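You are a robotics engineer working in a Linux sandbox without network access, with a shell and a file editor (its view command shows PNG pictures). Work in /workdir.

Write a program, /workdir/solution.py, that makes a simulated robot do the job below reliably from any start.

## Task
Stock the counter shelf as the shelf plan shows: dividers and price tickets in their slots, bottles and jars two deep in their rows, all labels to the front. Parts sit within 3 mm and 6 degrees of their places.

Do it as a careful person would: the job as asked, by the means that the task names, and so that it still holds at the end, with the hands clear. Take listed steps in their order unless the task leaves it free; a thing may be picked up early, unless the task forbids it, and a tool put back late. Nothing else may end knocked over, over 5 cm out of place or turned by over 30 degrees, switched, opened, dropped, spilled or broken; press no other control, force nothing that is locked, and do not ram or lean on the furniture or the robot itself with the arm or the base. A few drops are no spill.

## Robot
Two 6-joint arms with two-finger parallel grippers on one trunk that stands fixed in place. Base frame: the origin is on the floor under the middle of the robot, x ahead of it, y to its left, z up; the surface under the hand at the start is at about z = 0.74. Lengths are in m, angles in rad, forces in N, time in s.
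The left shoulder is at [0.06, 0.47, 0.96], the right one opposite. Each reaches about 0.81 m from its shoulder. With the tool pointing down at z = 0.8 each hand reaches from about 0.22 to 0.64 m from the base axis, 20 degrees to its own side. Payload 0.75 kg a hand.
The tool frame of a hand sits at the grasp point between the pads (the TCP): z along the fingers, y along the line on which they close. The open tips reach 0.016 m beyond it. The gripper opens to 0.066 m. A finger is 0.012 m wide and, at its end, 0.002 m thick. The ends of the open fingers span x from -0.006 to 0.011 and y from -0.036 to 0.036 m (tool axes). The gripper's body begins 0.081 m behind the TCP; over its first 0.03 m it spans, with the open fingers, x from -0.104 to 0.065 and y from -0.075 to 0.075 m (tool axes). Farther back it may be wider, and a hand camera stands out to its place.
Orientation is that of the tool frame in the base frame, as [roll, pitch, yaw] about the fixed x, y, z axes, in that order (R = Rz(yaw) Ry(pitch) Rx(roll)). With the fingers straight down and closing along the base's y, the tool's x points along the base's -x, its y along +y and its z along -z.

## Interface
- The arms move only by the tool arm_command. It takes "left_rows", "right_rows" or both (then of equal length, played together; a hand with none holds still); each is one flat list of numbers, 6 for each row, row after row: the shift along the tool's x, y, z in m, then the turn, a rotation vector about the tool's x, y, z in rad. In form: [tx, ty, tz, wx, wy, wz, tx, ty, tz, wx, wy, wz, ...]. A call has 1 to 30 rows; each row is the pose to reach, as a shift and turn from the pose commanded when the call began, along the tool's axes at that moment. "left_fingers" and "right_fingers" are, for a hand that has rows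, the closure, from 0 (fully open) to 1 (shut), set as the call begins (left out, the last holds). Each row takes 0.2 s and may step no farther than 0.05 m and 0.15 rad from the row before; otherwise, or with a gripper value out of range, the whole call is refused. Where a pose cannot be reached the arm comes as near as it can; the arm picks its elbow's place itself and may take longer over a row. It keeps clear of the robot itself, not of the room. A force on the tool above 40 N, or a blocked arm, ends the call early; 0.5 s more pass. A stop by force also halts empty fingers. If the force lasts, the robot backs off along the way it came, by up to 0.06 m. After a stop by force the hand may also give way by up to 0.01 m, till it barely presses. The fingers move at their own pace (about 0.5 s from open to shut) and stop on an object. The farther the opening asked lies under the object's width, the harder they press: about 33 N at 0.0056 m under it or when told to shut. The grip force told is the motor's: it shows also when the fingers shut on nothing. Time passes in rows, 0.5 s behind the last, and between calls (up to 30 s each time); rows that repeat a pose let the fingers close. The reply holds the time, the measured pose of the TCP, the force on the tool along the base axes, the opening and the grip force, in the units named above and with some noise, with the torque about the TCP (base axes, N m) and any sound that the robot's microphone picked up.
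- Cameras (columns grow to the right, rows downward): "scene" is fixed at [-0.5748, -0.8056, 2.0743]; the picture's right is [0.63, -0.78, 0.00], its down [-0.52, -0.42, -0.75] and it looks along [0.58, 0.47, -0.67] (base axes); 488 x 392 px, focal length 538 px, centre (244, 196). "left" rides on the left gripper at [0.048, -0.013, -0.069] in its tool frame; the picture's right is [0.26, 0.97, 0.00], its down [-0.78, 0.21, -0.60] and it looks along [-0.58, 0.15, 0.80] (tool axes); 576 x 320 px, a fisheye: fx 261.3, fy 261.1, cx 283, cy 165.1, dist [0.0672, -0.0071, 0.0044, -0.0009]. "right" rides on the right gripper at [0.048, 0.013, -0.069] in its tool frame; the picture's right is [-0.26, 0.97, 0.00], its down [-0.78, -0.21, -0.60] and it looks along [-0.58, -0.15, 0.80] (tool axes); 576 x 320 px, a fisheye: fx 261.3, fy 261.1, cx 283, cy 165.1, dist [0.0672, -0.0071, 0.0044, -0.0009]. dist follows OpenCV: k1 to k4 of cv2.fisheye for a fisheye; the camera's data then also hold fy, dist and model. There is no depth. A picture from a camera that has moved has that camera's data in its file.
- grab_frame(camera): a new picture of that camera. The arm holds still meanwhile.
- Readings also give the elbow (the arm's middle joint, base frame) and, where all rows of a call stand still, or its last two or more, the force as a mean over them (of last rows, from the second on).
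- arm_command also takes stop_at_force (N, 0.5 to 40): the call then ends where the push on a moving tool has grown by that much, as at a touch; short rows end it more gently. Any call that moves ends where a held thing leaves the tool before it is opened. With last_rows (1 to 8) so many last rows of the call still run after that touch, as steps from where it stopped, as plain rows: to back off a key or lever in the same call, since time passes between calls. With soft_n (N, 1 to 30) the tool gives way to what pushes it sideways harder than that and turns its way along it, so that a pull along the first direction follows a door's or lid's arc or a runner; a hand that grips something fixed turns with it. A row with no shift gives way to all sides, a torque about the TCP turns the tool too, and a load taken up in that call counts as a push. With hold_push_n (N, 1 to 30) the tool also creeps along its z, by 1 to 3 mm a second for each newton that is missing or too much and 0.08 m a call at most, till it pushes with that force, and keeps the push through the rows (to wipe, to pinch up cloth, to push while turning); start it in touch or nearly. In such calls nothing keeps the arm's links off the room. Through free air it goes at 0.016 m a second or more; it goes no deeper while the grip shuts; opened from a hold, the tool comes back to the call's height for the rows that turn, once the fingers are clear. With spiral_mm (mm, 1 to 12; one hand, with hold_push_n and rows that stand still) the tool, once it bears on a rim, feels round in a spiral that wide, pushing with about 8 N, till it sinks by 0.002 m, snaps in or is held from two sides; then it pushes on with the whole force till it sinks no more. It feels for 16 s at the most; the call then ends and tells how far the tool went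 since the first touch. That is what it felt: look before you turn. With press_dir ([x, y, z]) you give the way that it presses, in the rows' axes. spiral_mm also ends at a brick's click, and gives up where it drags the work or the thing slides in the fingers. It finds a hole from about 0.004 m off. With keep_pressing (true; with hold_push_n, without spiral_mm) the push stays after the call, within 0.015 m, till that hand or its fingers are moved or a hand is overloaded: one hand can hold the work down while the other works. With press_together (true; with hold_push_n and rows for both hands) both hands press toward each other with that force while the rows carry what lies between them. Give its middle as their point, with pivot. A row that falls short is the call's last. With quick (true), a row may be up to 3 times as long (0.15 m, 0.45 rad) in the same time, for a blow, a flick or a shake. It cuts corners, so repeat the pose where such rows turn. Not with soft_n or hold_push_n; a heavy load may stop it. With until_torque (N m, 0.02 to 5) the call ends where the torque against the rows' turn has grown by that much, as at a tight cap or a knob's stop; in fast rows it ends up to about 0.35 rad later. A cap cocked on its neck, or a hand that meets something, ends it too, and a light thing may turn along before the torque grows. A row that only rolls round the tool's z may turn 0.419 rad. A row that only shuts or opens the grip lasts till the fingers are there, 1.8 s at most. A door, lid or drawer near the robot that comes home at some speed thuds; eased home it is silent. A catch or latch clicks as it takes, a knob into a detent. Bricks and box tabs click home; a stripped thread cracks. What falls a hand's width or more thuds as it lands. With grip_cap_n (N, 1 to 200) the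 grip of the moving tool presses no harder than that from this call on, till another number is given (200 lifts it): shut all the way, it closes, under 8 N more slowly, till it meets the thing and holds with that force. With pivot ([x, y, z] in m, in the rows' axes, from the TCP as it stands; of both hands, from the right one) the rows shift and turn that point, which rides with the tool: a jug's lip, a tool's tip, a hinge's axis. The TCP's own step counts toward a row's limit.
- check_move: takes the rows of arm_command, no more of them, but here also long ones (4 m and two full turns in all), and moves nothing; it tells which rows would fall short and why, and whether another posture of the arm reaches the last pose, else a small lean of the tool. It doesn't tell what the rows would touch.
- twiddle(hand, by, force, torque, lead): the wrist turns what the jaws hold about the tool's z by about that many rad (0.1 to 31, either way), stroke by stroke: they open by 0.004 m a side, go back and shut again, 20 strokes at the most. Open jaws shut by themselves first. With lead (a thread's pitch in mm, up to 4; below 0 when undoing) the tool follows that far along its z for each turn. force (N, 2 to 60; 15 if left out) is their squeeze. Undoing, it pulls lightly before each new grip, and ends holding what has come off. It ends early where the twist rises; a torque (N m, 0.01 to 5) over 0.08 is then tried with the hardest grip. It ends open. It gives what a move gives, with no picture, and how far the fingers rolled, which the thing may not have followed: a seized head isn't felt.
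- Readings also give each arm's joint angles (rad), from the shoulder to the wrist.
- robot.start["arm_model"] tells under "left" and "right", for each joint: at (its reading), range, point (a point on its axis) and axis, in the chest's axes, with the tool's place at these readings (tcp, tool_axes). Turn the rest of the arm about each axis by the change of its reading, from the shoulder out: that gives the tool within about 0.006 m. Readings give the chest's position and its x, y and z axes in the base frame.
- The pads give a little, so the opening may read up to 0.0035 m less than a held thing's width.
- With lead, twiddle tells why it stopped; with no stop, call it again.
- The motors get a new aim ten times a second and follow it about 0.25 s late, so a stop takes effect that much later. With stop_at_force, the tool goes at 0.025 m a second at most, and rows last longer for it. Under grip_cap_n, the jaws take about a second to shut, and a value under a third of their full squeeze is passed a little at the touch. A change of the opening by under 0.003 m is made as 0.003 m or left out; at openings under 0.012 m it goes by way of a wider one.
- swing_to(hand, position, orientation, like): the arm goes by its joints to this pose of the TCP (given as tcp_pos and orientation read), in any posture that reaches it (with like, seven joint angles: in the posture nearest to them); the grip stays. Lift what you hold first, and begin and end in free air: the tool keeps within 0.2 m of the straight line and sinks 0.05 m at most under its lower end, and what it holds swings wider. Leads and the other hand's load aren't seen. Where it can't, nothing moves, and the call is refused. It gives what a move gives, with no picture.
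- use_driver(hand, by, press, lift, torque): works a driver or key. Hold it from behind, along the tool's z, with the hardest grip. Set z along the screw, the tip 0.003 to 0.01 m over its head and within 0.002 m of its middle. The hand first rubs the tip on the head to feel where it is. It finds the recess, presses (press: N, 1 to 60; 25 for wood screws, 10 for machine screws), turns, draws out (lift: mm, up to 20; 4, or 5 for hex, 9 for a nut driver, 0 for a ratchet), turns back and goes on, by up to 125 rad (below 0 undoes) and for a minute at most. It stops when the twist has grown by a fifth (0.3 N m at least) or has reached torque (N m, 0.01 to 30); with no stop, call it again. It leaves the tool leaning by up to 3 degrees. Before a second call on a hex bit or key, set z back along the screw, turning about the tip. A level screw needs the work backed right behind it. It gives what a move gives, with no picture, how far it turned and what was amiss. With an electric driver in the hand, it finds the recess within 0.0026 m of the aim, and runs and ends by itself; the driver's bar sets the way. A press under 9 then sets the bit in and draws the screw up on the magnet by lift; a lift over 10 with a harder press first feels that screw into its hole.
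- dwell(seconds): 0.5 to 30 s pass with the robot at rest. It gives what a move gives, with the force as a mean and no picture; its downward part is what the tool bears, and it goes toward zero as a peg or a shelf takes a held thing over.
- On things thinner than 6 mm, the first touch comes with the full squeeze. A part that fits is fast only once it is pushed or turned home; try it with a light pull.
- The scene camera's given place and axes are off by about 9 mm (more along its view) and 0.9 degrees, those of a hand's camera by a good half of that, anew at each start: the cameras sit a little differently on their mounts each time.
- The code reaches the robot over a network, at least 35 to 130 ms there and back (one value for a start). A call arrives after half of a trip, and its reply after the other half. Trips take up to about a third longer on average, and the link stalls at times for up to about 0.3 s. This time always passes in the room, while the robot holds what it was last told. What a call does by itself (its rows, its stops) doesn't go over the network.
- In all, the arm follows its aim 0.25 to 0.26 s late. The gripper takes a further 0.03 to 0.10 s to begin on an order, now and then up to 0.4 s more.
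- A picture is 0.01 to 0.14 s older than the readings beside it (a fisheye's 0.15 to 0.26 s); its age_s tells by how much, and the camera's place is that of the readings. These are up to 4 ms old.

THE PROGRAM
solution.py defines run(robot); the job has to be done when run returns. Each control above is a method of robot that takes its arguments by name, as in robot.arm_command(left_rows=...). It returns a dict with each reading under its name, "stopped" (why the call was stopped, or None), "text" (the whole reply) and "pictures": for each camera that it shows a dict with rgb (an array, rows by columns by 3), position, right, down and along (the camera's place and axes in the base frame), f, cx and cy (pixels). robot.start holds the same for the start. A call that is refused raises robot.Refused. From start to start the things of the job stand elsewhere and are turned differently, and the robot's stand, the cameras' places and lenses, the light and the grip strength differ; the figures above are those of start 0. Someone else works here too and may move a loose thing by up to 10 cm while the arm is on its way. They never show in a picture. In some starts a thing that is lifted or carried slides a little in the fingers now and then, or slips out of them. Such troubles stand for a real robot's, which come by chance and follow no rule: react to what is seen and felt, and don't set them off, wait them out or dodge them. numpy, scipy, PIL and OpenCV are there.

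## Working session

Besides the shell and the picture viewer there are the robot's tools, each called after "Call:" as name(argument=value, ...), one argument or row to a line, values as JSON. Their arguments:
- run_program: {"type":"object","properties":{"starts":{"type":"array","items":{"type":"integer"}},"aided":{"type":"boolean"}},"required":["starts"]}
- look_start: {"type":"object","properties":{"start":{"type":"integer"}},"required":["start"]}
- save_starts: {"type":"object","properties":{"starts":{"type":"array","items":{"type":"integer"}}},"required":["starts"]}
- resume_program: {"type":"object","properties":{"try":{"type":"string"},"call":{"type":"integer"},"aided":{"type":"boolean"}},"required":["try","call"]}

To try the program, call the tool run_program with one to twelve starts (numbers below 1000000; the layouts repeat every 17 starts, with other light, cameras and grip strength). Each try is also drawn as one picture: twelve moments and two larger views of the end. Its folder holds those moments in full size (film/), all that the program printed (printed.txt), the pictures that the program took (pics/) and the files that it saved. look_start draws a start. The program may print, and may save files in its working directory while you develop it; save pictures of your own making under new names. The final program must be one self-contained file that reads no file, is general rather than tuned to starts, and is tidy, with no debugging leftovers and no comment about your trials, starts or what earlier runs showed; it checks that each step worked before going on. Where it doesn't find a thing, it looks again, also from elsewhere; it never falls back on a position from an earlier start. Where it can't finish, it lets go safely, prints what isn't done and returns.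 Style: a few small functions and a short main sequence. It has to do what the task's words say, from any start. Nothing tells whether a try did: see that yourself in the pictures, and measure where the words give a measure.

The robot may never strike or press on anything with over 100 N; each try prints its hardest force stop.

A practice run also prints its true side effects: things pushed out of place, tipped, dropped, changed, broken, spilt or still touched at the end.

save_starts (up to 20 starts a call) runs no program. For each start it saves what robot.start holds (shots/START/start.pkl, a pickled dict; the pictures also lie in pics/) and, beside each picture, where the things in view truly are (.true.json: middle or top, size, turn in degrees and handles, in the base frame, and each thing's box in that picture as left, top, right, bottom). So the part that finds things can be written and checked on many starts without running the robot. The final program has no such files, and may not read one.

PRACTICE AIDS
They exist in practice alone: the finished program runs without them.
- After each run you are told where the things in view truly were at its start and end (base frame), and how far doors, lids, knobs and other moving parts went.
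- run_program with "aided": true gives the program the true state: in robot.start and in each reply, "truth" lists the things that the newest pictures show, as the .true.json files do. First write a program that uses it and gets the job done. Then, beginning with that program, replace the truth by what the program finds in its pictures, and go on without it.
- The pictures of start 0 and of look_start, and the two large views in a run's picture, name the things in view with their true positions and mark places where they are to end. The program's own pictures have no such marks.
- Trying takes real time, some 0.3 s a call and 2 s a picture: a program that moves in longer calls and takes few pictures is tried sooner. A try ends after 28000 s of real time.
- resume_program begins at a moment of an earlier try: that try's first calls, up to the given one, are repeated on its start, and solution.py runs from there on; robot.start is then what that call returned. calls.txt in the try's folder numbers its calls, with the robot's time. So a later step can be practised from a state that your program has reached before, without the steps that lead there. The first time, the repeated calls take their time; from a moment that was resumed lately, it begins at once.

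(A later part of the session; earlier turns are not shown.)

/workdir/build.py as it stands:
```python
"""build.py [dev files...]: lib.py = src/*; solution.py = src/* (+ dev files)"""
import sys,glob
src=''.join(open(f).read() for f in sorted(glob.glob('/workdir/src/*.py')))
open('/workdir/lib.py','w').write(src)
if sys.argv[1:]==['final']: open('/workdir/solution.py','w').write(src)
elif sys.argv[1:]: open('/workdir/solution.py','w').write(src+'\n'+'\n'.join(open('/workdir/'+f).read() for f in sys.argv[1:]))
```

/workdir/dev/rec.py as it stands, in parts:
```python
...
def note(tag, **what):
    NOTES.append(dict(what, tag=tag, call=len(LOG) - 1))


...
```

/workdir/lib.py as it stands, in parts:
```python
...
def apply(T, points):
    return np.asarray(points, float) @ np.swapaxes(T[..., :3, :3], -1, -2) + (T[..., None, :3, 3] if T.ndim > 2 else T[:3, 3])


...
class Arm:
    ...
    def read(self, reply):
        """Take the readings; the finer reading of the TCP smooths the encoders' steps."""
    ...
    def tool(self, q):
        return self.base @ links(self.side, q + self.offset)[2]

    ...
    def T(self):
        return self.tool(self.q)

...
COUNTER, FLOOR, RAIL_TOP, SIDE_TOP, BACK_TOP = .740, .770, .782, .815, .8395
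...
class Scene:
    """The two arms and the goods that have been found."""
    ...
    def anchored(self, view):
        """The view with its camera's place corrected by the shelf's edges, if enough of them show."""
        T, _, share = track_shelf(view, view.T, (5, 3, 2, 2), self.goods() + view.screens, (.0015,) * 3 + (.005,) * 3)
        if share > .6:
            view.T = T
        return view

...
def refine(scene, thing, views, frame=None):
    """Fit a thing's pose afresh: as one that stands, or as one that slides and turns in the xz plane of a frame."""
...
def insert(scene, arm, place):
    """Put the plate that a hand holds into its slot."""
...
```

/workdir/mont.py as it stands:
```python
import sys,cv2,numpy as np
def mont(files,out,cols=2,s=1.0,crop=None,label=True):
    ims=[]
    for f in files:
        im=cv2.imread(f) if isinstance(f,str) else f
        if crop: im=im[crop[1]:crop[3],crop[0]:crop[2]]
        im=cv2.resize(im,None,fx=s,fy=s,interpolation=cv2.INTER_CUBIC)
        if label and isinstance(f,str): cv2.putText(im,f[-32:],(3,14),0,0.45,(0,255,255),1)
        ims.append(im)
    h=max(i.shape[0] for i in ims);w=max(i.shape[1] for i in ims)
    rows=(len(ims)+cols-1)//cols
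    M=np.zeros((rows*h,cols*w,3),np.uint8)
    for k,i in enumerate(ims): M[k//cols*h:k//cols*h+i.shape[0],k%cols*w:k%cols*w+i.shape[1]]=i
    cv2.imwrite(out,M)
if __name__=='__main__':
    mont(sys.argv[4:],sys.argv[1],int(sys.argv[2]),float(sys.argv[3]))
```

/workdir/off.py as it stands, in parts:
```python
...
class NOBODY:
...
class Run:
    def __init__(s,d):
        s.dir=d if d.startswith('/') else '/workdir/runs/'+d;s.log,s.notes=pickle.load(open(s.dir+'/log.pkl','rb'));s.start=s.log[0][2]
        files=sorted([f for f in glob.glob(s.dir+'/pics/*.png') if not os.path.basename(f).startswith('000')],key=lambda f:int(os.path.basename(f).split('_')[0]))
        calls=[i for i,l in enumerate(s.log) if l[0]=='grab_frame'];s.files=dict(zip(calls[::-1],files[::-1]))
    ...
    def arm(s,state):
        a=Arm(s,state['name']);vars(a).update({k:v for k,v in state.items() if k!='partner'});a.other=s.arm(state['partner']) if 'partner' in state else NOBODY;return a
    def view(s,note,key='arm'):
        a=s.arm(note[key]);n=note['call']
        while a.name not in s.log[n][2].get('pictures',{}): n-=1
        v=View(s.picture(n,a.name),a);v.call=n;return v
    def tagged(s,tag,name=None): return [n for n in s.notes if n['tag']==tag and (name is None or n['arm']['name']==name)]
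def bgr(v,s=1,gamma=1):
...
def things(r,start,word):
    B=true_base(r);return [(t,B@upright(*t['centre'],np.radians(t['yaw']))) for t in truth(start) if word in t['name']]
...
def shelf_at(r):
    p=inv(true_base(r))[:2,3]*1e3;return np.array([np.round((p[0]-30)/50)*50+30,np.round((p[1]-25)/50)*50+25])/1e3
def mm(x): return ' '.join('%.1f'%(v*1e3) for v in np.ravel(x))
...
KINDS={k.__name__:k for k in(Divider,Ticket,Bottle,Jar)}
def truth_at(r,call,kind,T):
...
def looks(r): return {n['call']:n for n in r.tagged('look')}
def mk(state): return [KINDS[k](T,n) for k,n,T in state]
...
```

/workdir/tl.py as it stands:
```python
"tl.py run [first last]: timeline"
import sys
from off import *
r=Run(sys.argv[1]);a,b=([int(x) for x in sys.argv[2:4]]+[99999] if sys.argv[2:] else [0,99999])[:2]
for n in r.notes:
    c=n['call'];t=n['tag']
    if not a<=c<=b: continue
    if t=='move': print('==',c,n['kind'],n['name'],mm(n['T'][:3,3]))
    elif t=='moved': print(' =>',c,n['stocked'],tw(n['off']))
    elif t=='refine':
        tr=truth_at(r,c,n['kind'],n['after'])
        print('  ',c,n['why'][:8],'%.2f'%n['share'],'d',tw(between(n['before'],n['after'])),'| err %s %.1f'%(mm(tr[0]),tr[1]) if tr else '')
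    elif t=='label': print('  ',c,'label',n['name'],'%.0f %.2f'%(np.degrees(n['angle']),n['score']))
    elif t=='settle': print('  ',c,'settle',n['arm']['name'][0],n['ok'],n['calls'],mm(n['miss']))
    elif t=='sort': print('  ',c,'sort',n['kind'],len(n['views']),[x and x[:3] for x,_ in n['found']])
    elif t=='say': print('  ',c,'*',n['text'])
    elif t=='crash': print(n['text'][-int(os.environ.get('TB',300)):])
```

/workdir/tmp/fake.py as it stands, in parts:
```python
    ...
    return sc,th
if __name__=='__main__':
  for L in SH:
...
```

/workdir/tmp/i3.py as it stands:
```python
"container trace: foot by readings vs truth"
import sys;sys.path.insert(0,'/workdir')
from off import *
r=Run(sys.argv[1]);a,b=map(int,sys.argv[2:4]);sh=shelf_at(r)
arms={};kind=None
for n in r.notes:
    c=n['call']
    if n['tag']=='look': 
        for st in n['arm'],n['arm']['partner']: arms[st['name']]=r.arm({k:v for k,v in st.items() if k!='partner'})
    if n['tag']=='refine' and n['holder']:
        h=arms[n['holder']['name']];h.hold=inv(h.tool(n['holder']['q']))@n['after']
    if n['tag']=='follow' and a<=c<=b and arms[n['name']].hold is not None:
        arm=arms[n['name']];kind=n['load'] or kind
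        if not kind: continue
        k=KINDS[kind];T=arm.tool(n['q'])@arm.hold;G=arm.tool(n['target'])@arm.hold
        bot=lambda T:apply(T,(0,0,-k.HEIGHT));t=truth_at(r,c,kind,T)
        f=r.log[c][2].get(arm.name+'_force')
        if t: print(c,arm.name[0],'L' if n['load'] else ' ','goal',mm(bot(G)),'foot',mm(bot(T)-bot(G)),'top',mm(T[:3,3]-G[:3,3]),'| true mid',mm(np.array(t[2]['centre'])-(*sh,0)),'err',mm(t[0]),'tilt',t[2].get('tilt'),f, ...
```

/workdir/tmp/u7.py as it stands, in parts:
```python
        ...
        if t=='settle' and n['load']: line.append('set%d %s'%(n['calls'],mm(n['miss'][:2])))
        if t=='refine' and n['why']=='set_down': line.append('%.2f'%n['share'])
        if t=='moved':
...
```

```bash
cd /workdir && export OMP_NUM_THREADS=1 OPENBLAS_NUM_THREADS=1 && cat > tmp/v1.py <<'E'
"container set-downs: where does the landing error come from"
import sys;sys.path.insert(0,'/workdir')
from off import *
def downs(r):
    sh=shelf_at(r);out=[];cur=None
    for n in r.notes:
        t=n['tag']
        if t=='move': cur=dict(kind=n['kind'],call=n['call'],hover=[],fol=[]) if n['kind'] in('Bottle','Jar') else None
        if cur is None: continue
        if t=='say' and 'pick' in n['text']: cur['pick']=n['text']
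        if t=='refine' and n['why']=='inspect': cur['ins']=n
        if t=='settle' and n['load']: cur['settle']=n
        if t=='look' and 'settle' in cur and len(cur['hover'])<2: cur['hover'].append(n)
        if t=='follow' and 'settle' in cur and n['load']: cur['fol'].append(n)
        if t=='refine' and n['why']=='set_down': cur['end']=n
        if t=='moved':
            if 'end' in cur and 'settle' in cur and cur['ins']['share']>.55: out.append(cur)
            cur=None
    return out
if __name__=='__main__':
  E={'Bottle':[],'Jar':[]}
  for d in sorted(glob.glob('/workdir/runs/'+sys.argv[1])):
    r=Run(d);sh=shelf_at(r)
    for m in downs(r):
        k=KINDS[m['kind']];arm=r.arm(m['settle']['arm']);foot=lambda q:apply(arm.tool(q)@arm.hold,(0,0,-k.HEIGHT))
        tr=lambda c,q:truth_at(r,c,m['kind'],arm.tool(q)@arm.hold)
        land=truth_at(r,m['end']['call'],m['kind'],m['end']['after'])
        if np.linalg.norm(land[0])>.02: continue
        L=np.array(land[2]['centre'])-(*sh,0);q1=arm.q;q2=m['fol'][-1]['q'];c1,c2=m['settle']['call'],m['fol'][-1]['call']
        t1,t2=tr(c1,q1),tr(c2,q2);mid=lambda t:np.array(t[2]['centre'])-(*sh,0)
        goal=foot(arm.target)
        row=np.r_[(L-foot(q1))[:2],(L-foot(q2))[:2],t1[0],(L-mid(t1))[:2],(L-mid(t2))[:2]];E[m['kind']].append(row)
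        if m['kind']=='Bottle': print(d[-2:],m['call'],m.get('pick','')[5:].replace('tilt ','').replace('heading ','').replace('cam ',''),'| land-foot1',mm(row[:2]),'| -foot2',mm(row[2:4]),'| hover err',mm(row[4:7]),'| land-mid1',mm(row[7:9]),'| land-mid2',mm(row[9:11]),'z',mm([foot(q1)[2]-FLOOR,foot(q2)[2]-FLOOR]),len(m['fol']))
  for k,v in E.items(): print(k,len(v),'\n mean',mm(np.mean(v,0)),'\n sd  ',mm(np.std(v,0)))
E
python3 tmp/v1.py '018*'
```

```text
37 368 l 40 0 under | land-foot1 -2.6 0.9 | -foot2 -3.3 0.9 | hover err 1.4 -0.5 1.0 | land-mid1 -1.0 0.0 | land-mid2 -2.0 1.0 z 3.0 0.9 3
37 398 l 40 -0 under | land-foot1 -3.7 -2.5 | -foot2 -2.8 -1.8 | hover err 2.1 0.6 -0.2 | land-mid1 -1.0 -2.0 | land-mid2 0.0 -1.0 z 2.8 0.4 4
37 456 l 40 5 under | land-foot1 -2.2 1.4 | -foot2 1.2 1.6 | hover err -0.0 -1.2 -3.9 | land-mid1 -1.0 0.0 | land-mid2 1.0 0.0 z 6.1 -4.1 7
37 488 l 40 -82 under | land-foot1 -2.8 2.1 | -foot2 -2.7 -0.0 | hover err 2.2 -0.0 0.5 | land-mid1 0.0 1.0 | land-mid2 0.0 0.0 z 4.5 0.2 4
37 520 l 40 7 under | land-foot1 -5.1 -2.3 | -foot2 -4.1 -2.4 | hover err 2.0 0.7 -0.3 | land-mid1 -2.0 -2.0 | land-mid2 -1.0 -2.0 z 4.7 0.2 4
37 552 l 40 -2 under | land-foot1 -3.4 0.1 | -foot2 -1.6 -0.6 | hover err 1.7 -0.6 0.2 | land-mid1 -1.0 -1.0 | land-mid2 0.0 -1.0 z 6.2 0.6 4
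37 580 l 40 -2 under | land-foot1 -0.7 -1.7 | -foot2 0.4 -2.8 | hover err -1.1 0.5 -3.6 | land-mid1 -1.0 -2.0 | land-mid2 0.0 -2.0 z 5.4 -2.9 6
37 614 l 40 -1 under | land-foot1 -3.3 1.3 | -foot2 -2.6 -0.4 | hover err 2.7 -0.5 0.6 | land-mid1 0.0 0.0 | land-mid2 0.0 -1.0 z 5.6 0.2 4
37 645 l 40 0 under | land-foot1 -5.3 -1.8 | -foot2 -4.4 -1.4 | hover err 2.5 0.1 -0.2 | land-mid1 -2.0 -2.0 | land-mid2 -2.0 -2.0 z 4.8 0.3 4
37 675 l 40 -0 under | land-foot1 -2.9 1.4 | -foot2 -1.2 -1.7 | hover err 1.4 -0.6 -0.7 | land-mid1 -1.0 0.0 | land-mid2 0.0 -1.0 z 6.3 -0.1 5
37 705 l 40 -59 under | land-foot1 -2.3 2.3 | -foot2 0.2 -1.8 | hover err -0.7 -0.2 -2.8 | land-mid1 -2.0 1.0 | land-mid2 0.0 -1.0 z 7.2 -3.2 7
38 452 l 70 -1 over | land-foot1 -0.4 -0.3 | -foot2 0.2 0.2 | hover err -0.3 -0.2 1.6 | land-mid1 0.0 -1.0 | land-mid2 1.0 0.0 z 6.6 1.3 4
38 484 r 50 30 under | land-foot1 -2.9 -2.0 | -foot2 -3.7 0.5 | hover err 1.5 0.4 0.8 | land-mid1 -1.0 -1.0 | land-mid2 -2.0 1.0 z 5.8 0.9 4
38 517 l 50 -16 over | land-foot1 -0.7 -0.1 | -foot2 -0.8 -1.4 | hover err 0.9 0.6 0.8 | land-mid1 1.0 0.0 | land-mid2 1.0 -1.0 z 6.8 1.2 4
38 547 l 50 -42 under | land-foot1 -1.0 -1.2 | -foot2 2.4 2.1 | hover err -1.9 -0.9 1.9 | land-mid1 -2.0 -2.0 | land-mid2 1.0 1.0 z 2.9 1.8 3
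38 576 l 50 -44 under | land-foot1 2.2 1.0 | -foot2 1.1 1.8 | hover err -0.9 -0.9 2.0 | land-mid1 2.0 0.0 | land-mid2 1.0 1.0 z 5.0 1.8 3
38 604 l 50 -51 over | land-foot1 -0.4 -0.6 | -foot2 0.1 -0.5 | hover err -0.2 0.2 1.2 | land-mid1 0.0 -1.0 | land-mid2 1.0 -1.0 z 7.2 1.3 4
38 634 l 50 -41 under | land-foot1 2.1 4.1 | -foot2 0.8 1.1 | hover err -0.7 -0.3 2.2 | land-mid1 2.0 3.0 | land-mid2 1.0 1.0 z 6.2 1.8 3
38 664 l 50 -44 under | land-foot1 2.7 -1.0 | -foot2 0.8 0.6 | hover err -1.2 -0.2 2.2 | land-mid1 2.0 -1.0 | land-mid2 1.0 0.0 z 4.2 1.9 3
38 690 l 60 -82 under | land-foot1 -2.6 -2.3 | -foot2 -2.5 -2.8 | hover err 1.4 1.1 0.0 | land-mid1 -1.0 -2.0 | land-mid2 -1.0 -2.0 z 5.0 0.3 4
38 721 r 40 17 under | land-foot1 -4.7 -2.4 | -foot2 -4.8 -1.3 | hover err 2.0 1.2 -0.1 | land-mid1 -2.0 -1.0 | land-mid2 -2.0 -1.0 z 2.9 0.3 4
38 753 r 40 14 under | land-foot1 -0.8 0.8 | -foot2 -2.7 2.0 | hover err 0.6 -1.6 1.0 | land-mid1 0.0 0.0 | land-mid2 -1.0 1.0 z 4.1 1.2 3
38 783 r 40 18 under | land-foot1 -1.0 0.1 | -foot2 -1.9 0.1 | hover err 0.6 0.7 -0.0 | land-mid1 0.0 1.0 | land-mid2 0.0 1.0 z 4.0 0.6 3
38 811 r 40 21 under | land-foot1 2.2 -1.4 | -foot2 2.5 -0.9 | hover err -0.8 -0.2 -2.4 | land-mid1 2.0 -1.0 | land-mid2 2.0 -1.0 z 5.6 4.4 1
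38 836 r 40 20 under | land-foot1 -3.5 -0.6 | -foot2 -3.3 0.1 | hover err 1.8 -0.1 0.7 | land-mid1 -1.0 0.0 | land-mid2 -2.0 0.0 z 4.8 0.8 3
38 865 r 40 13 under | land-foot1 -1.8 0.1 | -foot2 -1.7 0.5 | hover err 0.3 -0.4 0.9 | land-mid1 -1.0 0.0 | land-mid2 0.0 1.0 z 3.9 0.6 3
42 328 l 50 -38 under | land-foot1 -2.2 3.1 | -foot2 -1.3 1.7 | hover err 1.2 -0.3 0.4 | land-mid1 0.0 2.0 | land-mid2 0.0 1.0 z 6.4 0.3 5
42 358 l 40 -2 under | land-foot1 -1.4 1.2 | -foot2 -1.2 -0.5 | hover err 0.6 0.4 0.1 | land-mid1 0.0 1.0 | land-mid2 0.0 0.0 z 4.1 0.1 4
42 387 l 40 -1 under | land-foot1 -5.7 -3.3 | -foot2 -4.3 -3.2 | hover err 1.7 1.1 0.8 | land-mid1 -3.0 -3.0 | land-mid2 -1.0 -3.0 z 4.9 1.1 3
42 415 l 40 -75 under | land-foot1 -2.2 -0.1 | -foot2 -2.1 0.9 | hover err 0.3 -0.4 0.2 | land-mid1 -1.0 -1.0 | land-mid2 0.0 0.0 z 5.2 0.3 4
42 442 l 40 -71 under | land-foot1 -0.4 0.2 | -foot2 0.5 0.5 | hover err -0.4 0.3 1.4 | land-mid1 0.0 0.0 | land-mid2 1.0 0.0 z 6.4 1.3 4
42 468 l 40 -73 under | land-foot1 3.9 2.2 | -foot2 2.3 1.9 | hover err -1.5 -1.7 -1.2 | land-mid1 3.0 0.0 | land-mid2 2.0 0.0 z 3.8 2.8 2
42 497 l 40 -69 under | land-foot1 -0.3 0.8 | -foot2 2.9 0.5 | hover err -1.6 -0.3 -1.8 | land-mid1 -1.0 0.0 | land-mid2 1.0 0.0 z 6.2 -1.7 6
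42 525 l 40 -74 under | land-foot1 -0.4 0.3 | -foot2 -1.2 1.3 | hover err 0.6 -0.8 1.0 | land-mid1 1.0 -1.0 | land-mid2 0.0 -1.0 z 6.0 1.0 4
42 551 l 40 -53 under | land-foot1 0.7 0.7 | -foot2 0.7 0.2 | hover err 0.7 -0.4 -0.7 | land-mid1 2.0 0.0 | land-mid2 1.0 0.0 z 5.3 -0.1 4
42 585 l 50 32 under | land-foot1 -0.5 0.6 | -foot2 1.0 2.3 | hover err -0.8 -0.3 1.4 | land-mid1 0.0 0.0 | land-mid2 0.0 1.0 z 6.4 1.3 4
47 324 l 50 -47 under | land-foot1 -1.6 0.7 | -foot2 -1.6 0.2 | hover err 0.8 -0.2 -0.3 | land-mid1 0.0 0.0 | land-mid2 0.0 0.0 z 4.7 0.2 4
47 354 l 40 -2 under | land-foot1 -0.1 2.3 | -foot2 -1.4 -0.2 | hover err 0.7 0.3 0.6 | land-mid1 1.0 2.0 | land-mid2 0.0 0.0 z 2.6 0.6 3
47 386 l 40 -37 under | land-foot1 -0.6 0.6 | -foot2 -1.3 0.4 | hover err 0.7 -0.2 0.6 | land-mid1 1.0 0.0 | land-mid2 0.0 0.0 z 5.6 0.4 4
Bottle 39 
 mean -1.4 0.1 -1.1 -0.1 0.5 -0.1 0.2 -0.2 -0.3 0.0 -0.3 
 sd   2.2 1.7 2.0 1.4 1.2 0.7 1.4 1.4 1.2 1.0 1.0
Jar 23 
 mean -0.8 -0.8 -0.1 -0.4 -0.0 -0.0 1.1 -0.4 -0.6 0.2 -0.2 
 sd   1.2 1.2 0.9 1.0 0.8 0.9 1.4 0.7 0.8 0.5 0.4
```

```bash
cd /workdir && export OMP_NUM_THREADS=1 OPENBLAS_NUM_THREADS=1 && cat ov.py && python3 tl.py 018_start37 520 552 && python3 tl.py 018_start37 645 675
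```

```text
"ov.py run call...: overlays of the refine notes at these calls"
import sys
from off import *
r=Run(sys.argv[1]);ims=[]
for n in r.tagged('refine'):
    if str(n['call']) in sys.argv[2:]: ims+=overlay(r,n,which=os.environ.get('W','after'))
if os.path.exists('tmp/a.png'): os.remove('tmp/a.png')
mont(ims,'/workdir/tmp/a.png',4)
   520 set_down 0.85 d -0.1 -1.9 -0.1/-0.0 -0.0 -0.0 | err 0.8 0.0 -0.1 -0.8
   520 label coriander -1 0.75
 => 520 True -0.1 -0.2 -0.1/-0.0 -0.0 -0.8
== 520 Bottle coriander 135.7 380.8 940.3
   524 look_clo 0.90 d -1.5 0.3 0.4/0.0 -0.0 -0.0 | err -0.8 0.1 0.7 63.0
   524 label coriander -63 0.97
   524 * pick l tilt 40 heading 7 cam under
   527 take 0.90 d 0.4 -0.6 0.7/0.0 -0.0 -0.0 | err -1.2 -0.5 1.4 -0.0
   529 settle l True 1 0.2 0.6 -0.3
   535 inspect 0.73 d 1.0 3.0 -3.5/0.7 0.8 0.8 | err 0.3 1.3 -1.0 -3.4
   535 label coriander 3 0.89
   542 settle l True 5 0.6 -0.0 -0.3
   552 set_down 0.75 d 2.0 -4.6 0.0/-0.0 0.0 -0.0 | err -0.6 0.4 0.0 -0.3
   552 label coriander -2 0.83
 => 552 False 2.6 -3.5 0.0/-0.0 0.0 -2.3
== 552 Bottle coriander 121.5 157.4 966.0
   552 * pick l tilt 40 heading -2 cam under
   645 set_down 0.86 d 0.1 -2.1 -0.2/-0.0 0.0 -0.0 | err 0.5 0.3 -0.2 -1.0
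   645 label coriander 0 0.82
 => 645 False -2.3 -0.5 -0.2/-0.0 0.0 0.0
== 645 Bottle coriander 54.5 82.3 965.8
   645 * pick l tilt 40 heading 0 cam under
   649 take 0.84 d -0.1 -1.6 1.1/0.0 -0.0 0.0 | err -1.2 0.4 0.9 -1.0
   651 settle l True 1 -1.0 1.0 -0.9
   657 inspect 0.75 d 2.1 2.9 -0.8/0.8 0.7 0.6 | err 0.0 0.5 0.2 -0.4
   657 label coriander -1 0.89
   665 settle l False 6 0.7 1.7 -0.2
   675 set_down 0.88 d 1.2 -4.1 -0.1/-0.0 -0.0 0.0 | err 0.3 0.2 -0.1 -1.4
   675 label coriander 0 0.82
 => 675 False 0.8 -2.7 -0.1/-0.0 -0.0 -0.4
== 675 Bottle coriander 52.3 79.2 965.9
   675 * pick l tilt 40 heading -0 cam under
```

```bash
cd /workdir && export OMP_NUM_THREADS=1 OPENBLAS_NUM_THREADS=1 && python3 tmp/i3.py 018_start37 532 551 | cut -c1-200; python3 tmp/i3.py 018_start37 653 674 | cut -c1-200; python3 ov.py 018_start37 535 552 657 675
```

```text
532 l L goal 130.5 159.6 835.4 foot 0.6 3.3 3.4 top -0.4 2.4 3.4 | true mid 127.0 163.0 933.0 err 3.1 -1.2 3.8 tilt 0 [-5.0, 2.2, -4.7] -+---- [ -4.  -8.   1.   2.   4. -12.]
533 r   goal 165.1 223.2 933.9 foot -5.5 -2.1 -5.5 top -4.3 -2.5 -4.1 | true mid 129.0 162.0 934.0 err -15.8 -25.5 11.8 tilt 0 [-3.9, -5.3, 1.3] ++-+-- [  1. -13.  36.  27.   9. -29.]
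536 l L goal 125.0 160.0 835.0 foot 0.4 0.7 -0.6 top -0.1 0.6 -0.6 | true mid 123.0 160.0 933.0 err 2.2 0.7 -0.6 tilt 1 [6.8, -3.4, -1.9] --+++- [-2. -2.  5.  5. -6. -9.]
537 l L goal 125.0 160.0 784.0 foot 0.9 2.6 5.1 top -0.3 2.2 5.0 | true mid 123.0 162.0 887.0 err 2.3 0.4 0.0 tilt 1 [0.4, -0.5, -1.3] -+++-- [ -3. -11.  -0.  -2.   6.  -4.]
538 l L goal 126.6 159.3 775.1 foot 0.6 0.3 3.7 top 0.2 1.0 3.7 | true mid 124.0 160.0 877.0 err 2.1 0.3 -0.3 tilt 1 [1.1, -0.7, -0.6] -+++-- [-3. -6. -2.  8.  5. -8.]
539 l L goal 126.6 159.3 775.1 foot -1.0 0.9 1.5 top -2.0 0.4 1.5 | true mid 122.0 159.0 875.0 err 2.3 1.3 -0.4 tilt 1 [1.5, -1.5, -2.4] -+++-- [ 1. -9.  9. -3. -4. -3.]
540 l L goal 126.6 159.3 775.1 foot -0.0 0.8 1.3 top -0.6 0.8 1.3 | true mid 123.0 160.0 875.0 err 2.5 0.5 -0.6 tilt 1 [0.9, -0.3, -1.5] -+++-- [ 1. -5.  4. -8. -1.  9.]
541 l L goal 126.6 159.3 775.1 foot 1.9 -0.2 1.0 top 1.5 0.9 1.0 | true mid 125.0 159.0 874.0 err 2.5 1.0 0.1 tilt 1 [0.7, -1.1, -2.3] -+++-- [ -5.   1.  -3.  11.  -2. -10.]
542 l L goal 126.6 159.3 775.1 foot 0.5 0.0 -0.3 top 0.1 0.0 -0.3 | true mid 124.0 159.0 873.0 err 2.0 0.7 -0.3 tilt 1 [0.4, -0.2, -1.3] -+++-- [-0. -0.  2.  1. -4. -3.]
545 l L goal 125.3 159.9 771.0 foot 0.5 -0.6 0.4 top -0.3 -0.2 0.4 | true mid 123.0 159.0 870.0 err 2.3 0.5 -0.6 tilt 1 [0.6, -1.0, -1.7] -+++-- [-0. -2.  4.  4. -6. -6.]
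546 l L goal 124.8 160.1 769.5 foot 1.0 -0.7 0.6 top -0.1 -0.2 0.6 | true mid 123.0 159.0 868.0 err 2.4 0.6 0.1 tilt 1 [-3.5, 1.0, -1.5] -+++-- [ -1.  -3.   5.   8.  -8. -12.]
547 l L goal 124.4 160.3 768.0 foot 1.7 -0.9 2.2 top 0.1 -0.2 2.2 | true mid 123.0 159.0 868.0 err 2.6 0.6 0.1 tilt 1 [-3.5, 1.1, 3.4] -+++-- [ -1.  -5.   4.   8.  -8. -12.]
548 l L goal 123.9 160.5 766.5 foot 2.2 -1.2 3.7 top 0.3 0.1 3.7 | true mid 123.0 159.0 868.0 err 2.7 0.7 0.2 tilt 1 [-3.8, 1.0, 0.5] -+++-- [-0. -8.  4.  1. -8.  1.]
550 l   goal 100.0 171.9 819.1 foot -2.0 1.5 -5.1 top -0.0 0.5 -5.1 | true mid 122.0 157.0 868.0 err -22.5 15.7 44.0 tilt 0 [4.6, -1.9, -0.4] --+-++ [ 1.  8.  2. -7.  2. 10.]
653 l L goal 56.4 81.9 837.3 foot 1.3 1.1 -0.7 top 1.7 1.1 -0.7 | true mid 57.0 83.0 934.0 err 0.7 -0.2 0.5 tilt 0 [-0.1, -1.1, -7.0] ---++- [-5.  3. -2.  4. -2. -5.]
654 l L goal 58.1 79.5 835.5 foot -0.4 0.9 2.0 top -0.2 1.7 2.0 | true mid 57.0 81.0 934.0 err 0.5 -0.4 1.4 tilt 0 [-3.9, 4.3, -4.5] -+---+ [-4. -7.  3.  6. -2. -6.]
655 r   goal 41.2 81.4 880.2 foot -8.6 4.1 -3.9 top -6.9 3.8 -3.5 | true mid 59.0 80.0 934.0 err -49.0 -67.0 4.3 tilt 1 [-4.3, -3.5, 0.0] ++-+-- [13. -1. 12.  2. -8.  4.]
658 l L goal 55.4 80.4 835.0 foot 1.7 1.9 -0.9 top 1.3 1.3 -0.9 | true mid 55.0 83.0 932.0 err 1.9 -1.0 0.1 tilt 1 [5.1, -5.5, -3.1] --++-- [-4. -1.  5. -2. -8. -5.]
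659 l L goal 55.4 80.4 784.0 foot 1.5 1.8 4.4 top 0.7 2.1 4.4 | true mid 54.0 83.0 886.0 err 2.5 -0.7 0.4 tilt 1 [0.1, -0.6, -0.8] -++--+ [-4. -9.  1.  2.  1. -8.]
660 l L goal 56.7 79.1 775.0 foot 0.9 1.4 3.5 top 0.8 1.7 3.5 | true mid 54.0 82.0 876.0 err 2.9 -0.7 0.4 tilt 2 [0.5, -0.6, -1.0] -++--+ [ -4.  -6.  -2.   7.   3. -11.]
661 l L goal 56.7 79.1 775.0 foot 1.6 0.9 2.0 top 1.0 1.7 2.0 | true mid 55.0 82.0 875.0 err 2.3 -1.0 0.0 tilt 2 [0.5, -0.7, -0.7] -++--+ [-5. -5.  3.  1. -4. -3.]
662 l L goal 56.7 79.1 775.0 foot 0.6 -1.0 0.2 top -0.1 0.1 0.2 | true mid 54.0 80.0 873.0 err 2.2 -0.7 0.2 tilt 2 [0.7, -0.4, -0.6] -++--+ [-0. -3.  6. -4. -8.  8.]
663 l L goal 56.7 79.1 775.0 foot -1.5 0.4 -0.3 top -0.7 0.6 -0.3 | true mid 53.0 81.0 873.0 err 2.0 -0.8 -0.4 tilt 2 [-0.5, 1.1, -0.8] -++--+ [-1. -2.  3.  6. -1. -6.]
664 l L goal 56.7 79.1 775.0 foot 0.5 1.0 -0.4 top 0.3 0.5 -0.4 | true mid 54.0 81.0 873.0 err 2.4 -0.5 -0.4 tilt 1 [-0.3, 0.2, -1.1] -++--+ [-1.  0.  1. -2. -1. -1.]
665 l L goal 56.7 79.1 775.0 foot 0.6 1.8 -0.2 top 0.4 1.0 -0.2 | true mid 54.0 81.0 873.0 err 2.5 0.1 -0.2 tilt 1 [0.8, -1.5, -1.1] -++--+ [-0.  1. -0. -4.  3.  2.]
668 l L goal 55.7 80.1 771.0 foot 1.1 -0.2 1.8 top 0.1 0.5 1.7 | true mid 54.0 81.0 871.0 err 2.1 -0.7 -0.3 tilt 1 [-0.3, -0.7, -1.0] -++--+ [-0. -5.  4. -4. -4.  4.]
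669 l L goal 55.3 80.5 769.5 foot 1.0 -0.5 0.8 top 0.2 0.2 0.8 | true mid 53.0 81.0 868.0 err 2.9 -0.7 0.3 tilt 1 [-0.4, 0.6, 0.0] -++--+ [-1. -3.  4. -4. -6.  4.]
670 l L goal 54.9 80.9 768.0 foot 1.5 -0.5 2.2 top 0.4 0.2 2.2 | true mid 53.0 81.0 868.0 err 3.1 -0.5 0.2 tilt 1 [-3.0, 3.5, 0.2] -++--+ [-0. -4.  1. -4. -2.  4.]
671 l L goal 54.5 81.3 766.5 foot 1.9 -0.9 3.7 top 0.4 0.1 3.7 | true mid 54.0 81.0 868.0 err 2.1 -0.6 0.3 tilt 1 [-3.1, 2.9, 1.4] -++--+ [-0. -7.  1. -4. -1.  4.]
673 l   goal 28.2 81.6 819.2 foot -2.4 -1.7 -2.1 top -1.4 -2.0 -2.1 | true mid 52.0 79.0 868.0 err -25.3 0.2 47.1 tilt 0 [0.9, 1.1, -3.6] +--++- [ 5.  5. -2.  3.  3.  1.]
```

View /workdir/tmp/a.png

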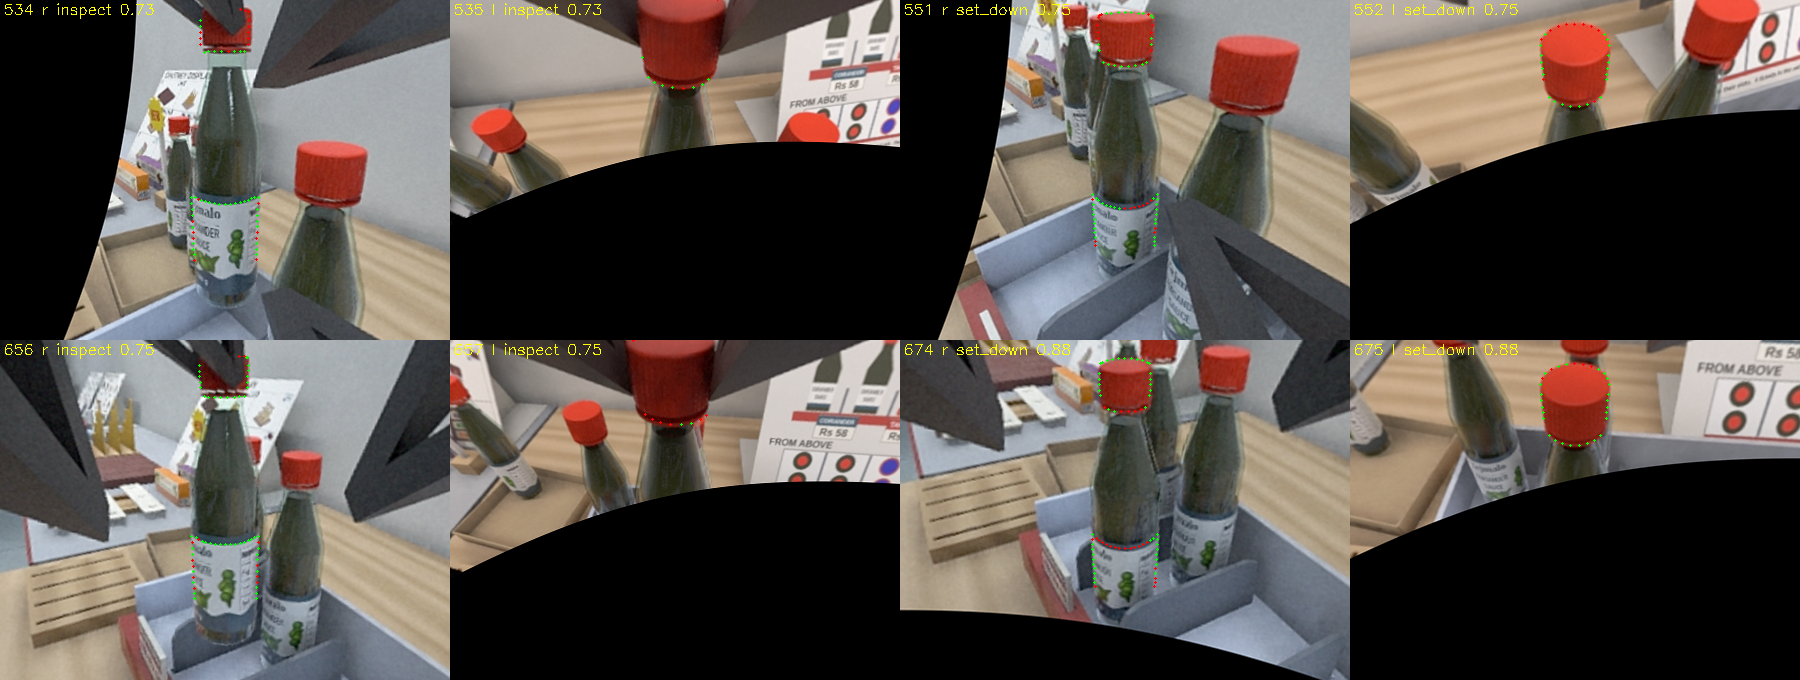

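```bash
cd /workdir && export OMP_NUM_THREADS=1 OPENBLAS_NUM_THREADS=1 && cat > tmp/v2.py <<'E'
"idle arm's readings: drift since its last move"
import sys;sys.path.insert(0,'/workdir')
from off import *
r=Run(sys.argv[1]);a,b=map(int,sys.argv[2:4]);last={}
for i,(nm,args,rep) in enumerate(r.log[:b+1]):
    if 'refused' in rep: continue
    s=''
    for h in 'left','right':
        if h+'_tcp_pos' not in rep: s+=' none';continue
        q,p=np.delete(rep[h+'_joint angles'],2),np.array(rep[h+'_tcp_pos'])
        if h+'_rows' in args or args.get('hand')==h or i==0: last[h]=q,p;s+=' | %s moves %d'%(h,len(args.get(h+'_rows',[]))//6)
        else: s+=' | %s %s %s'%(h[0],mm(p-last[h][1]),((q-last[h][0])*1e3).round().astype(int))
    if i>=a: print(i,nm[:4],rep.get('time'),s)
E
python3 tmp/v2.py 018_start37 530 553;python3 tmp/v2.py 018_start37 850 872
```

```text
530 arm_ 1112.7  | left moves 2 | r -1.6 -0.8 -1.1 [-5 -4  7  0  2  0]
531 arm_ 1116.3  | left moves 15 | r -1.8 -0.8 -1.1 [-5 -4  7  0  2  0]
532 arm_ 1120.7  | left moves 19 | r -2.0 -0.9 -1.1 [-5 -5  7  0  2  0]
533 arm_ 1127.5  | l 1.8 -0.3 0.8 [ 0  3 -5  0 -3  0] | right moves 23
534 grab None  none none
535 grab None  none none
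536 arm_ 1129.8  | left moves 5 | r 0.1 0.3 0.4 [ 0  1 -2  0  0  0]
537 arm_ 1132.0  | left moves 8 | r 0.2 0.5 0.5 [ 0  1 -3  0  0  0]
538 arm_ 1133.3  | left moves 4 | r 0.3 0.8 0.5 [ 0  1 -3  0 -2  0]
539 arm_ 1135.5  | left moves 8 | r 0.4 1.0 0.4 [ 0  3 -5  0 -2  0]
540 arm_ 1137.7  | left moves 8 | r 0.4 1.1 0.3 [ 0  3 -5  2 -2  0]
541 arm_ 1139.8  | left moves 8 | r 0.4 1.2 0.1 [ 0  5 -7  2 -2  0]
542 arm_ 1142.0  | left moves 8 | r 0.6 1.2 -0.4 [ 0  5 -7  2 -2  0]
543 grab None  none none
544 grab None  none none
545 arm_ 1143.2  | left moves 2 | r 0.6 1.2 -0.5 [ 0  5 -7  2 -2  0]
546 arm_ 1144.2  | left moves 2 | r 0.7 1.3 -0.7 [ 0  5 -7  2 -2  0]
547 arm_ 1145.2  | left moves 2 | r 0.7 1.3 -0.8 [ 0  5 -7  2 -2  0]
548 arm_ 1146.1  | left moves 2 | r 0.7 1.3 -0.9 [ 0  7 -7  2 -2  0]
549 arm_ 1147.3  | left moves 2 | r 0.5 1.5 -0.8 [ 0  7 -7  2 -2  0]
550 arm_ 1149.6  | left moves 9 | r 0.5 1.5 -1.1 [ 0  7 -7  2 -2  0]
551 grab None  none none
552 grab None  none none
553 arm_ 1155.8  | l -0.7 0.2 0.8 [ 0 -4  2  0  1  0] | right moves 23
850 arm_ 1678.5  | l -1.9 0.1 -0.9 [-2 -5  7  2  2  0] | right moves 8
851 arm_ 1680.0  | l -2.0 0.3 -0.9 [-2 -5  7  2  2  0] | right moves 2
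852 arm_ 1683.6  | l -2.1 0.3 -0.9 [-2 -5  7  2  2  0] | right moves 15
853 arm_ 1688.4  | l -2.3 0.3 -0.8 [-2 -7  7  2  2  2] | right moves 21
854 arm_ 1695.6  | left moves 26 | r 1.4 0.2 0.6 [-2  4 -5  0  0  0]
855 grab None  none none
856 grab None  none none
857 arm_ 1698.3  | l -0.4 0.3 -1.4 [2 0 1 0 0 0] | right moves 6
858 arm_ 1700.5  | l -0.8 0.4 -2.4 [2 1 3 0 0 0] | right moves 8
859 arm_ 1701.8  | l -0.9 0.4 -2.9 [ 2  1  3  0 -2  0] | right moves 4
860 arm_ 1704.2  | l -1.2 0.6 -3.3 [ 2  1  5  0 -2  0] | right moves 9
861 arm_ 1706.5  | l -1.5 0.5 -4.0 [ 2  3  5  0 -2  0] | right moves 9
862 arm_ 1708.9  | l -1.5 0.7 -4.3 [ 2  3  7 -1 -2  0] | right moves 9
863 arm_ 1711.3  | l -1.6 0.7 -4.8 [ 2  3  7 -1 -2  0] | right moves 9
864 arm_ 1713.7  | l -1.7 0.5 -5.5 [ 2  5  7 -1 -4  0] | right moves 9
865 grab None  none none
866 grab None  none none
867 arm_ 1714.9  | l -1.7 0.5 -5.8 [ 2  5  7 -1 -4  0] | right moves 2
868 arm_ 1716.0  | l -1.7 0.5 -5.9 [ 2  5  7 -1 -4  0] | right moves 2
869 arm_ 1718.4  | l -1.7 0.6 -6.6 [ 2  5  7 -1 -4  0] | right moves 9
870 grab None  none none
871 grab None  none none
872 arm_ 1725.6  | left moves 27 | r -1.3 -0.1 0.9 [ 2 -5  4  0  2  0]
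```

```bash
cd /workdir && export OMP_NUM_THREADS=1 OPENBLAS_NUM_THREADS=1 && python3 - <<'E'
import sys;sys.path.insert(0,'tmp');from ed import *
sub('off.py',"""        a=s.arm(note[key]);n=note['call']
""","""        a=s.fresh(s.arm(note[key]),note['call']);n=note['call']
""")
sub('off.py',"""    def tagged(""","""    def fresh(s,a,n):
        while 'left_tcp_pos' not in s.log[n][2]: n-=1
        for x in a,a.other:
            if x is not NOBODY: x.read(s.log[n][2])
        return a
    def tagged(""")
E
cat > tmp/v3.py <<'E'
"refit inspections with fresh readings; predicted foot vs landing"
import sys;sys.path.insert(0,'/workdir');sys.path.insert(0,'/workdir/tmp')
from off import *
from v1 import downs
import lib
def setup(r,n,L):
    sc=Scene(r);sc.things=mk(n['things']);t=sc.things[n['index']];t.T=n['before']
    return sc,t
def views(r,sc,calls,L): return [sc.anchored(r.view(L[c])) for c in calls]
def job(d):
    r=Run(d);sh=shelf_at(r);L=looks(r);out=[]
    for m in downs(r):
        k=KINDS[m['kind']];n=m['ins'];sc,t=setup(r,n,L);arm=r.fresh(r.arm(n['holder']),n['call']);sc.arms=arm,arm.other;arm.load=t;t.T=arm.T@arm.hold;h0=arm.hold
        land=truth_at(r,m['end']['call'],m['kind'],m['end']['after'])
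        if np.linalg.norm(land[0])>.02: continue
        P=np.array(land[2]['centre'])-(*sh,0);q2=m['fol'][-1]['q'];foot=lambda q,h:apply(arm.tool(q)@h,(0,0,-k.HEIGHT))
        # reading just before contact
        q1=([f['q'] for f in m['fol'] if foot(f['q'],arm.hold)[2]>0] or [q2])[-1]
        try:
            refine(sc,t,views(r,sc,n['views'],L));h1=arm.hold
            c=m['hover'][-1]['call'];r.fresh(arm,c);refine(sc,t,views(r,sc,[x['call'] for x in m['hover']],L));h2=arm.hold
            arm.load=None;t.T=m['end']['before'];refine(sc,t,views(r,sc,m['end']['views'],L));e=truth_at(r,m['end']['call'],m['kind'],t.T)[0]
        except Trouble as x: print(d[-2:],m['call'],x);continue
        out.append((m['kind'],d[-2:],m['call'],np.r_[(P-foot(q2,h0))[:2],(P-foot(q2,h1))[:2],(P-foot(q2,h2))[:2],e[:2],(P-apply(arm.tool(q2)@h1,(0,0,0)))[:2]]))
    return out
if __name__=='__main__':
    from multiprocessing import Pool
    R=sum(Pool(2).map(job,sorted(glob.glob('/workdir/runs/'+sys.argv[1]))),[])
    if sys.argv[2:]:
        for k,s,c,x in R: print(k[0],s,c,' | '.join(mm(x[i:i+2]) for i in range(0,len(x),2)))
    print('landing - foot by: grasp | inspect | hover | after-release error | top')
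    for k in 'Bottle','Jar':
        v=np.array([x for kk,s,c,x in R if kk==k]);print(k,len(v),'\n mean',mm(np.mean(v,0)),'\n sd  ',mm(np.std(v,0)))
E
python3 build.py >/dev/null; time python3 tmp/v3.py '018*' v
```

```text
B 37 368 1.0 0.8 | -0.2 0.4 | 0.4 1.0 | -0.0 -0.5 | -3.6 1.2
B 37 398 1.3 0.3 | 1.0 -0.1 | 1.8 1.9 | -0.6 -0.2 | -1.7 -3.2
B 37 456 1.8 -0.1 | -0.4 1.4 | 0.2 1.0 | -0.5 -0.5 | 1.7 0.7
B 37 488 0.9 1.2 | -0.3 -0.1 | -0.0 0.7 | 0.5 0.2 | -0.5 -0.4
B 37 520 1.3 -1.0 | 3.6 1.8 | 2.1 1.1 | -0.7 0.4 | -2.5 -3.7
B 37 552 1.2 0.2 | 2.5 4.4 | 3.0 3.6 | -0.8 -0.4 | 0.6 -1.8
B 37 580 0.9 -1.1 | -0.2 -1.1 | -0.4 -1.4 | -0.2 0.2 | -0.4 -4.0
B 37 614 1.0 -1.0 | -1.4 -1.6 | -0.1 -1.4 | 0.5 0.4 | -0.3 -0.3
B 37 645 1.2 -1.0 | -1.2 -0.9 | -0.5 -0.9 | 0.3 0.2 | -2.5 -2.2
B 37 675 1.5 -0.4 | -1.0 -1.9 | 0.4 -1.4 | -0.6 0.1 | -0.1 -0.8
B 37 705 0.4 -0.6 | -0.1 0.5 | 0.5 0.1 | 0.1 -0.1 | -1.2 -0.9
J 37 741 -0.2 -0.9 | 1.1 0.1 | 1.2 0.3 | -0.5 -0.2 | 0.9 0.2
J 37 775 -1.3 0.0 | -0.1 0.1 | -0.2 0.2 | 0.4 -0.8 | 0.8 0.5
J 37 806 -0.3 -0.2 | 1.1 -0.4 | 0.9 -0.1 | 0.0 0.8 | 1.4 -0.9
J 37 840 1.1 1.5 | 0.6 0.9 | 2.3 1.4 | -0.3 -1.4 | 1.8 1.8
J 37 921 1.6 0.4 | 0.7 -0.5 | 0.3 -0.3 | -0.1 0.7 | 1.3 -0.7
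J 37 992 1.1 0.5 | 2.5 -0.7 | 0.9 0.7 | -0.9 0.7 | 2.5 -0.8
B 38 452 1.6 -0.5 | 2.0 0.4 | 1.8 0.3 | -1.8 -0.0 | 1.0 -0.5
B 38 484 1.3 1.4 | -0.6 -0.6 | -0.6 0.3 | 0.5 0.0 | -2.0 1.3
B 38 517 1.6 0.7 | 0.6 -1.4 | -0.4 -0.4 | -1.1 -0.6 | 1.4 -1.3
B 38 547 0.9 0.0 | 3.7 1.4 | 3.6 1.7 | -1.3 0.5 | 2.9 0.9
B 38 576 1.2 0.9 | 3.1 2.1 | 2.5 2.4 | -0.7 -1.0 | 3.2 0.7
B 38 604 0.3 0.4 | 0.0 -1.4 | -0.0 0.1 | -0.4 -0.2 | 1.6 -2.0
B 38 634 1.6 -0.1 | 2.8 1.1 | 1.9 0.6 | -1.3 -0.6 | 2.3 0.3
B 38 664 2.5 1.1 | 2.8 1.2 | 2.8 1.4 | -1.5 0.4 | 2.8 -0.2
B 38 690 2.6 -1.7 | -1.9 -3.4 | -0.2 -1.6 | -1.1 0.3 | -2.5 -4.5
B 38 721 1.2 0.4 | 0.6 0.2 | 1.1 0.2 | -0.4 -0.4 | -2.7 -1.7
B 38 753 2.3 -0.4 | 1.5 -1.0 | 0.9 -0.5 | -1.1 0.1 | -1.9 2.4
B 38 783 2.4 0.3 | 0.8 0.2 | 1.2 -0.1 | -0.8 -0.4 | 0.2 1.1
B 38 811 1.8 -0.3 | 1.2 -1.4 | -0.4 0.2 | -0.4 -0.1 | 4.7 -2.2
B 38 836 0.8 1.1 | 1.5 -0.9 | 0.5 -0.2 | -0.1 -0.5 | -2.0 0.9
B 38 865 1.7 -0.5 | 1.2 -0.7 | -0.6 0.8 | -0.4 -0.6 | -0.0 1.2
J 38 895 -0.3 -0.6 | 1.0 0.0 | 0.7 -0.1 | 0.2 0.1 | 0.9 0.2
J 38 929 -0.6 -0.6 | 1.0 -0.3 | 0.8 -0.1 | 0.2 -0.2 | 0.3 -0.7
J 38 962 -0.8 -0.6 | -1.5 -0.9 | -0.3 0.2 | 0.9 1.3 | 0.2 0.1
J 38 995 -0.9 0.0 | 0.3 -0.3 | 0.2 -0.8 | 0.4 0.1 | 0.4 -0.5
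J 38 1026 -0.5 -0.5 | 0.6 -0.0 | 1.3 0.3 | -0.9 0.1 | -0.1 -0.1
B 42 328 1.7 -0.7 | 0.8 1.5 | 0.3 1.2 | -0.4 -0.5 | 1.1 1.4
B 42 358 1.5 -0.4 | 3.5 2.8 | 2.2 1.6 | -1.1 0.2 | 0.7 -0.9
B 42 387 1.2 0.7 | -3.1 -3.0 | -1.6 -1.1 | 0.3 0.1 | -2.3 -4.5
B 42 415 -0.3 -1.6 | -0.7 0.9 | 0.1 2.4 | 0.6 -1.2 | -0.8 -1.0
B 42 442 0.6 -0.6 | 2.9 1.7 | 1.2 0.9 | -0.2 -0.2 | 1.3 0.1
B 42 468 -0.6 -0.0 | -0.9 1.3 | 0.5 3.1 | -0.2 -0.8 | 4.1 0.3
B 42 497 0.1 -2.0 | 2.9 0.8 | 2.6 1.1 | -0.6 0.4 | 2.0 0.1
B 42 525 0.2 -0.5 | -1.5 1.3 | -0.7 0.7 | 0.3 -1.0 | -0.2 -0.3
B 42 551 0.6 -0.2 | 2.1 4.4 | 1.2 3.0 | -0.7 -0.5 | 4.5 1.5
B 42 585 -1.5 -1.7 | 1.6 2.4 | 0.1 1.3 | -0.1 -0.8 | 1.9 0.4
J 42 724 0.3 0.7 | 0.5 0.8 | 0.1 0.6 | 0.7 -0.0 | 0.9 0.9
J 42 744 -0.1 0.6 | -0.9 1.2 | -0.3 0.9 | -0.5 -1.1 | -0.7 1.4
J 42 773 -1.9 -0.5 | -0.9 0.8 | -0.3 -1.1 | -0.1 -0.5 | -0.4 0.9
J 42 802 -1.1 0.3 | -1.0 0.3 | -0.4 0.7 | 0.5 -0.0 | -0.6 0.5
J 42 833 -0.4 0.5 | 0.1 0.8 | 0.5 0.8 | -0.0 -0.4 | -0.1 0.5
J 42 863 0.2 -0.6 | 0.2 -0.7 | 0.8 -0.4 | 0.4 0.2 | 0.7 -0.7
J 42 894 -0.6 -0.3 | 0.1 0.1 | 0.1 0.1 | 0.7 0.3 | -0.1 0.1
B 47 324 1.4 -1.7 | 1.8 0.9 | 1.0 0.3 | -0.9 0.5 | 1.1 -0.7
B 47 354 2.3 -0.7 | 2.7 2.2 | 1.6 0.8 | -0.6 0.3 | 0.3 -0.3
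B 47 386 0.8 -1.6 | 0.5 0.2 | 0.2 -0.1 | -0.3 0.1 | 0.3 -0.1
J 47 525 -0.4 0.3 | 1.2 0.6 | 1.4 0.8 | -0.6 -0.3 | 1.8 0.5
J 47 555 -0.7 -0.8 | 0.7 -0.7 | 0.9 -0.8 | 0.2 0.5 | 0.5 -1.2
J 47 585 0.9 0.6 | 1.0 0.2 | 1.4 0.4 | -0.3 -0.6 | 0.1 -0.1
J 47 613 0.6 -1.3 | 0.3 -1.3 | 0.5 -0.5 | 0.2 1.0 | -1.1 -0.6
J 47 641 -0.4 0.1 | 0.5 0.1 | 0.4 0.0 | 0.4 -0.4 | 0.9 0.1
landing - foot by: grasp | inspect | hover | after-release error | top
Bottle 39 
 mean 1.1 -0.3 0.9 0.4 0.8 0.6 -0.5 -0.2 0.3 -0.6 
 sd   0.8 0.9 1.7 1.7 1.2 1.2 0.6 0.5 2.1 1.7
Jar 23 
 mean -0.2 -0.1 0.4 0.0 0.6 0.1 0.0 -0.0 0.5 0.1 
 sd   0.8 0.6 0.8 0.6 0.7 0.6 0.5 0.6 0.9 0.7
real	0m31.626s
user	0m50.034s
sys	0m1.265s
```

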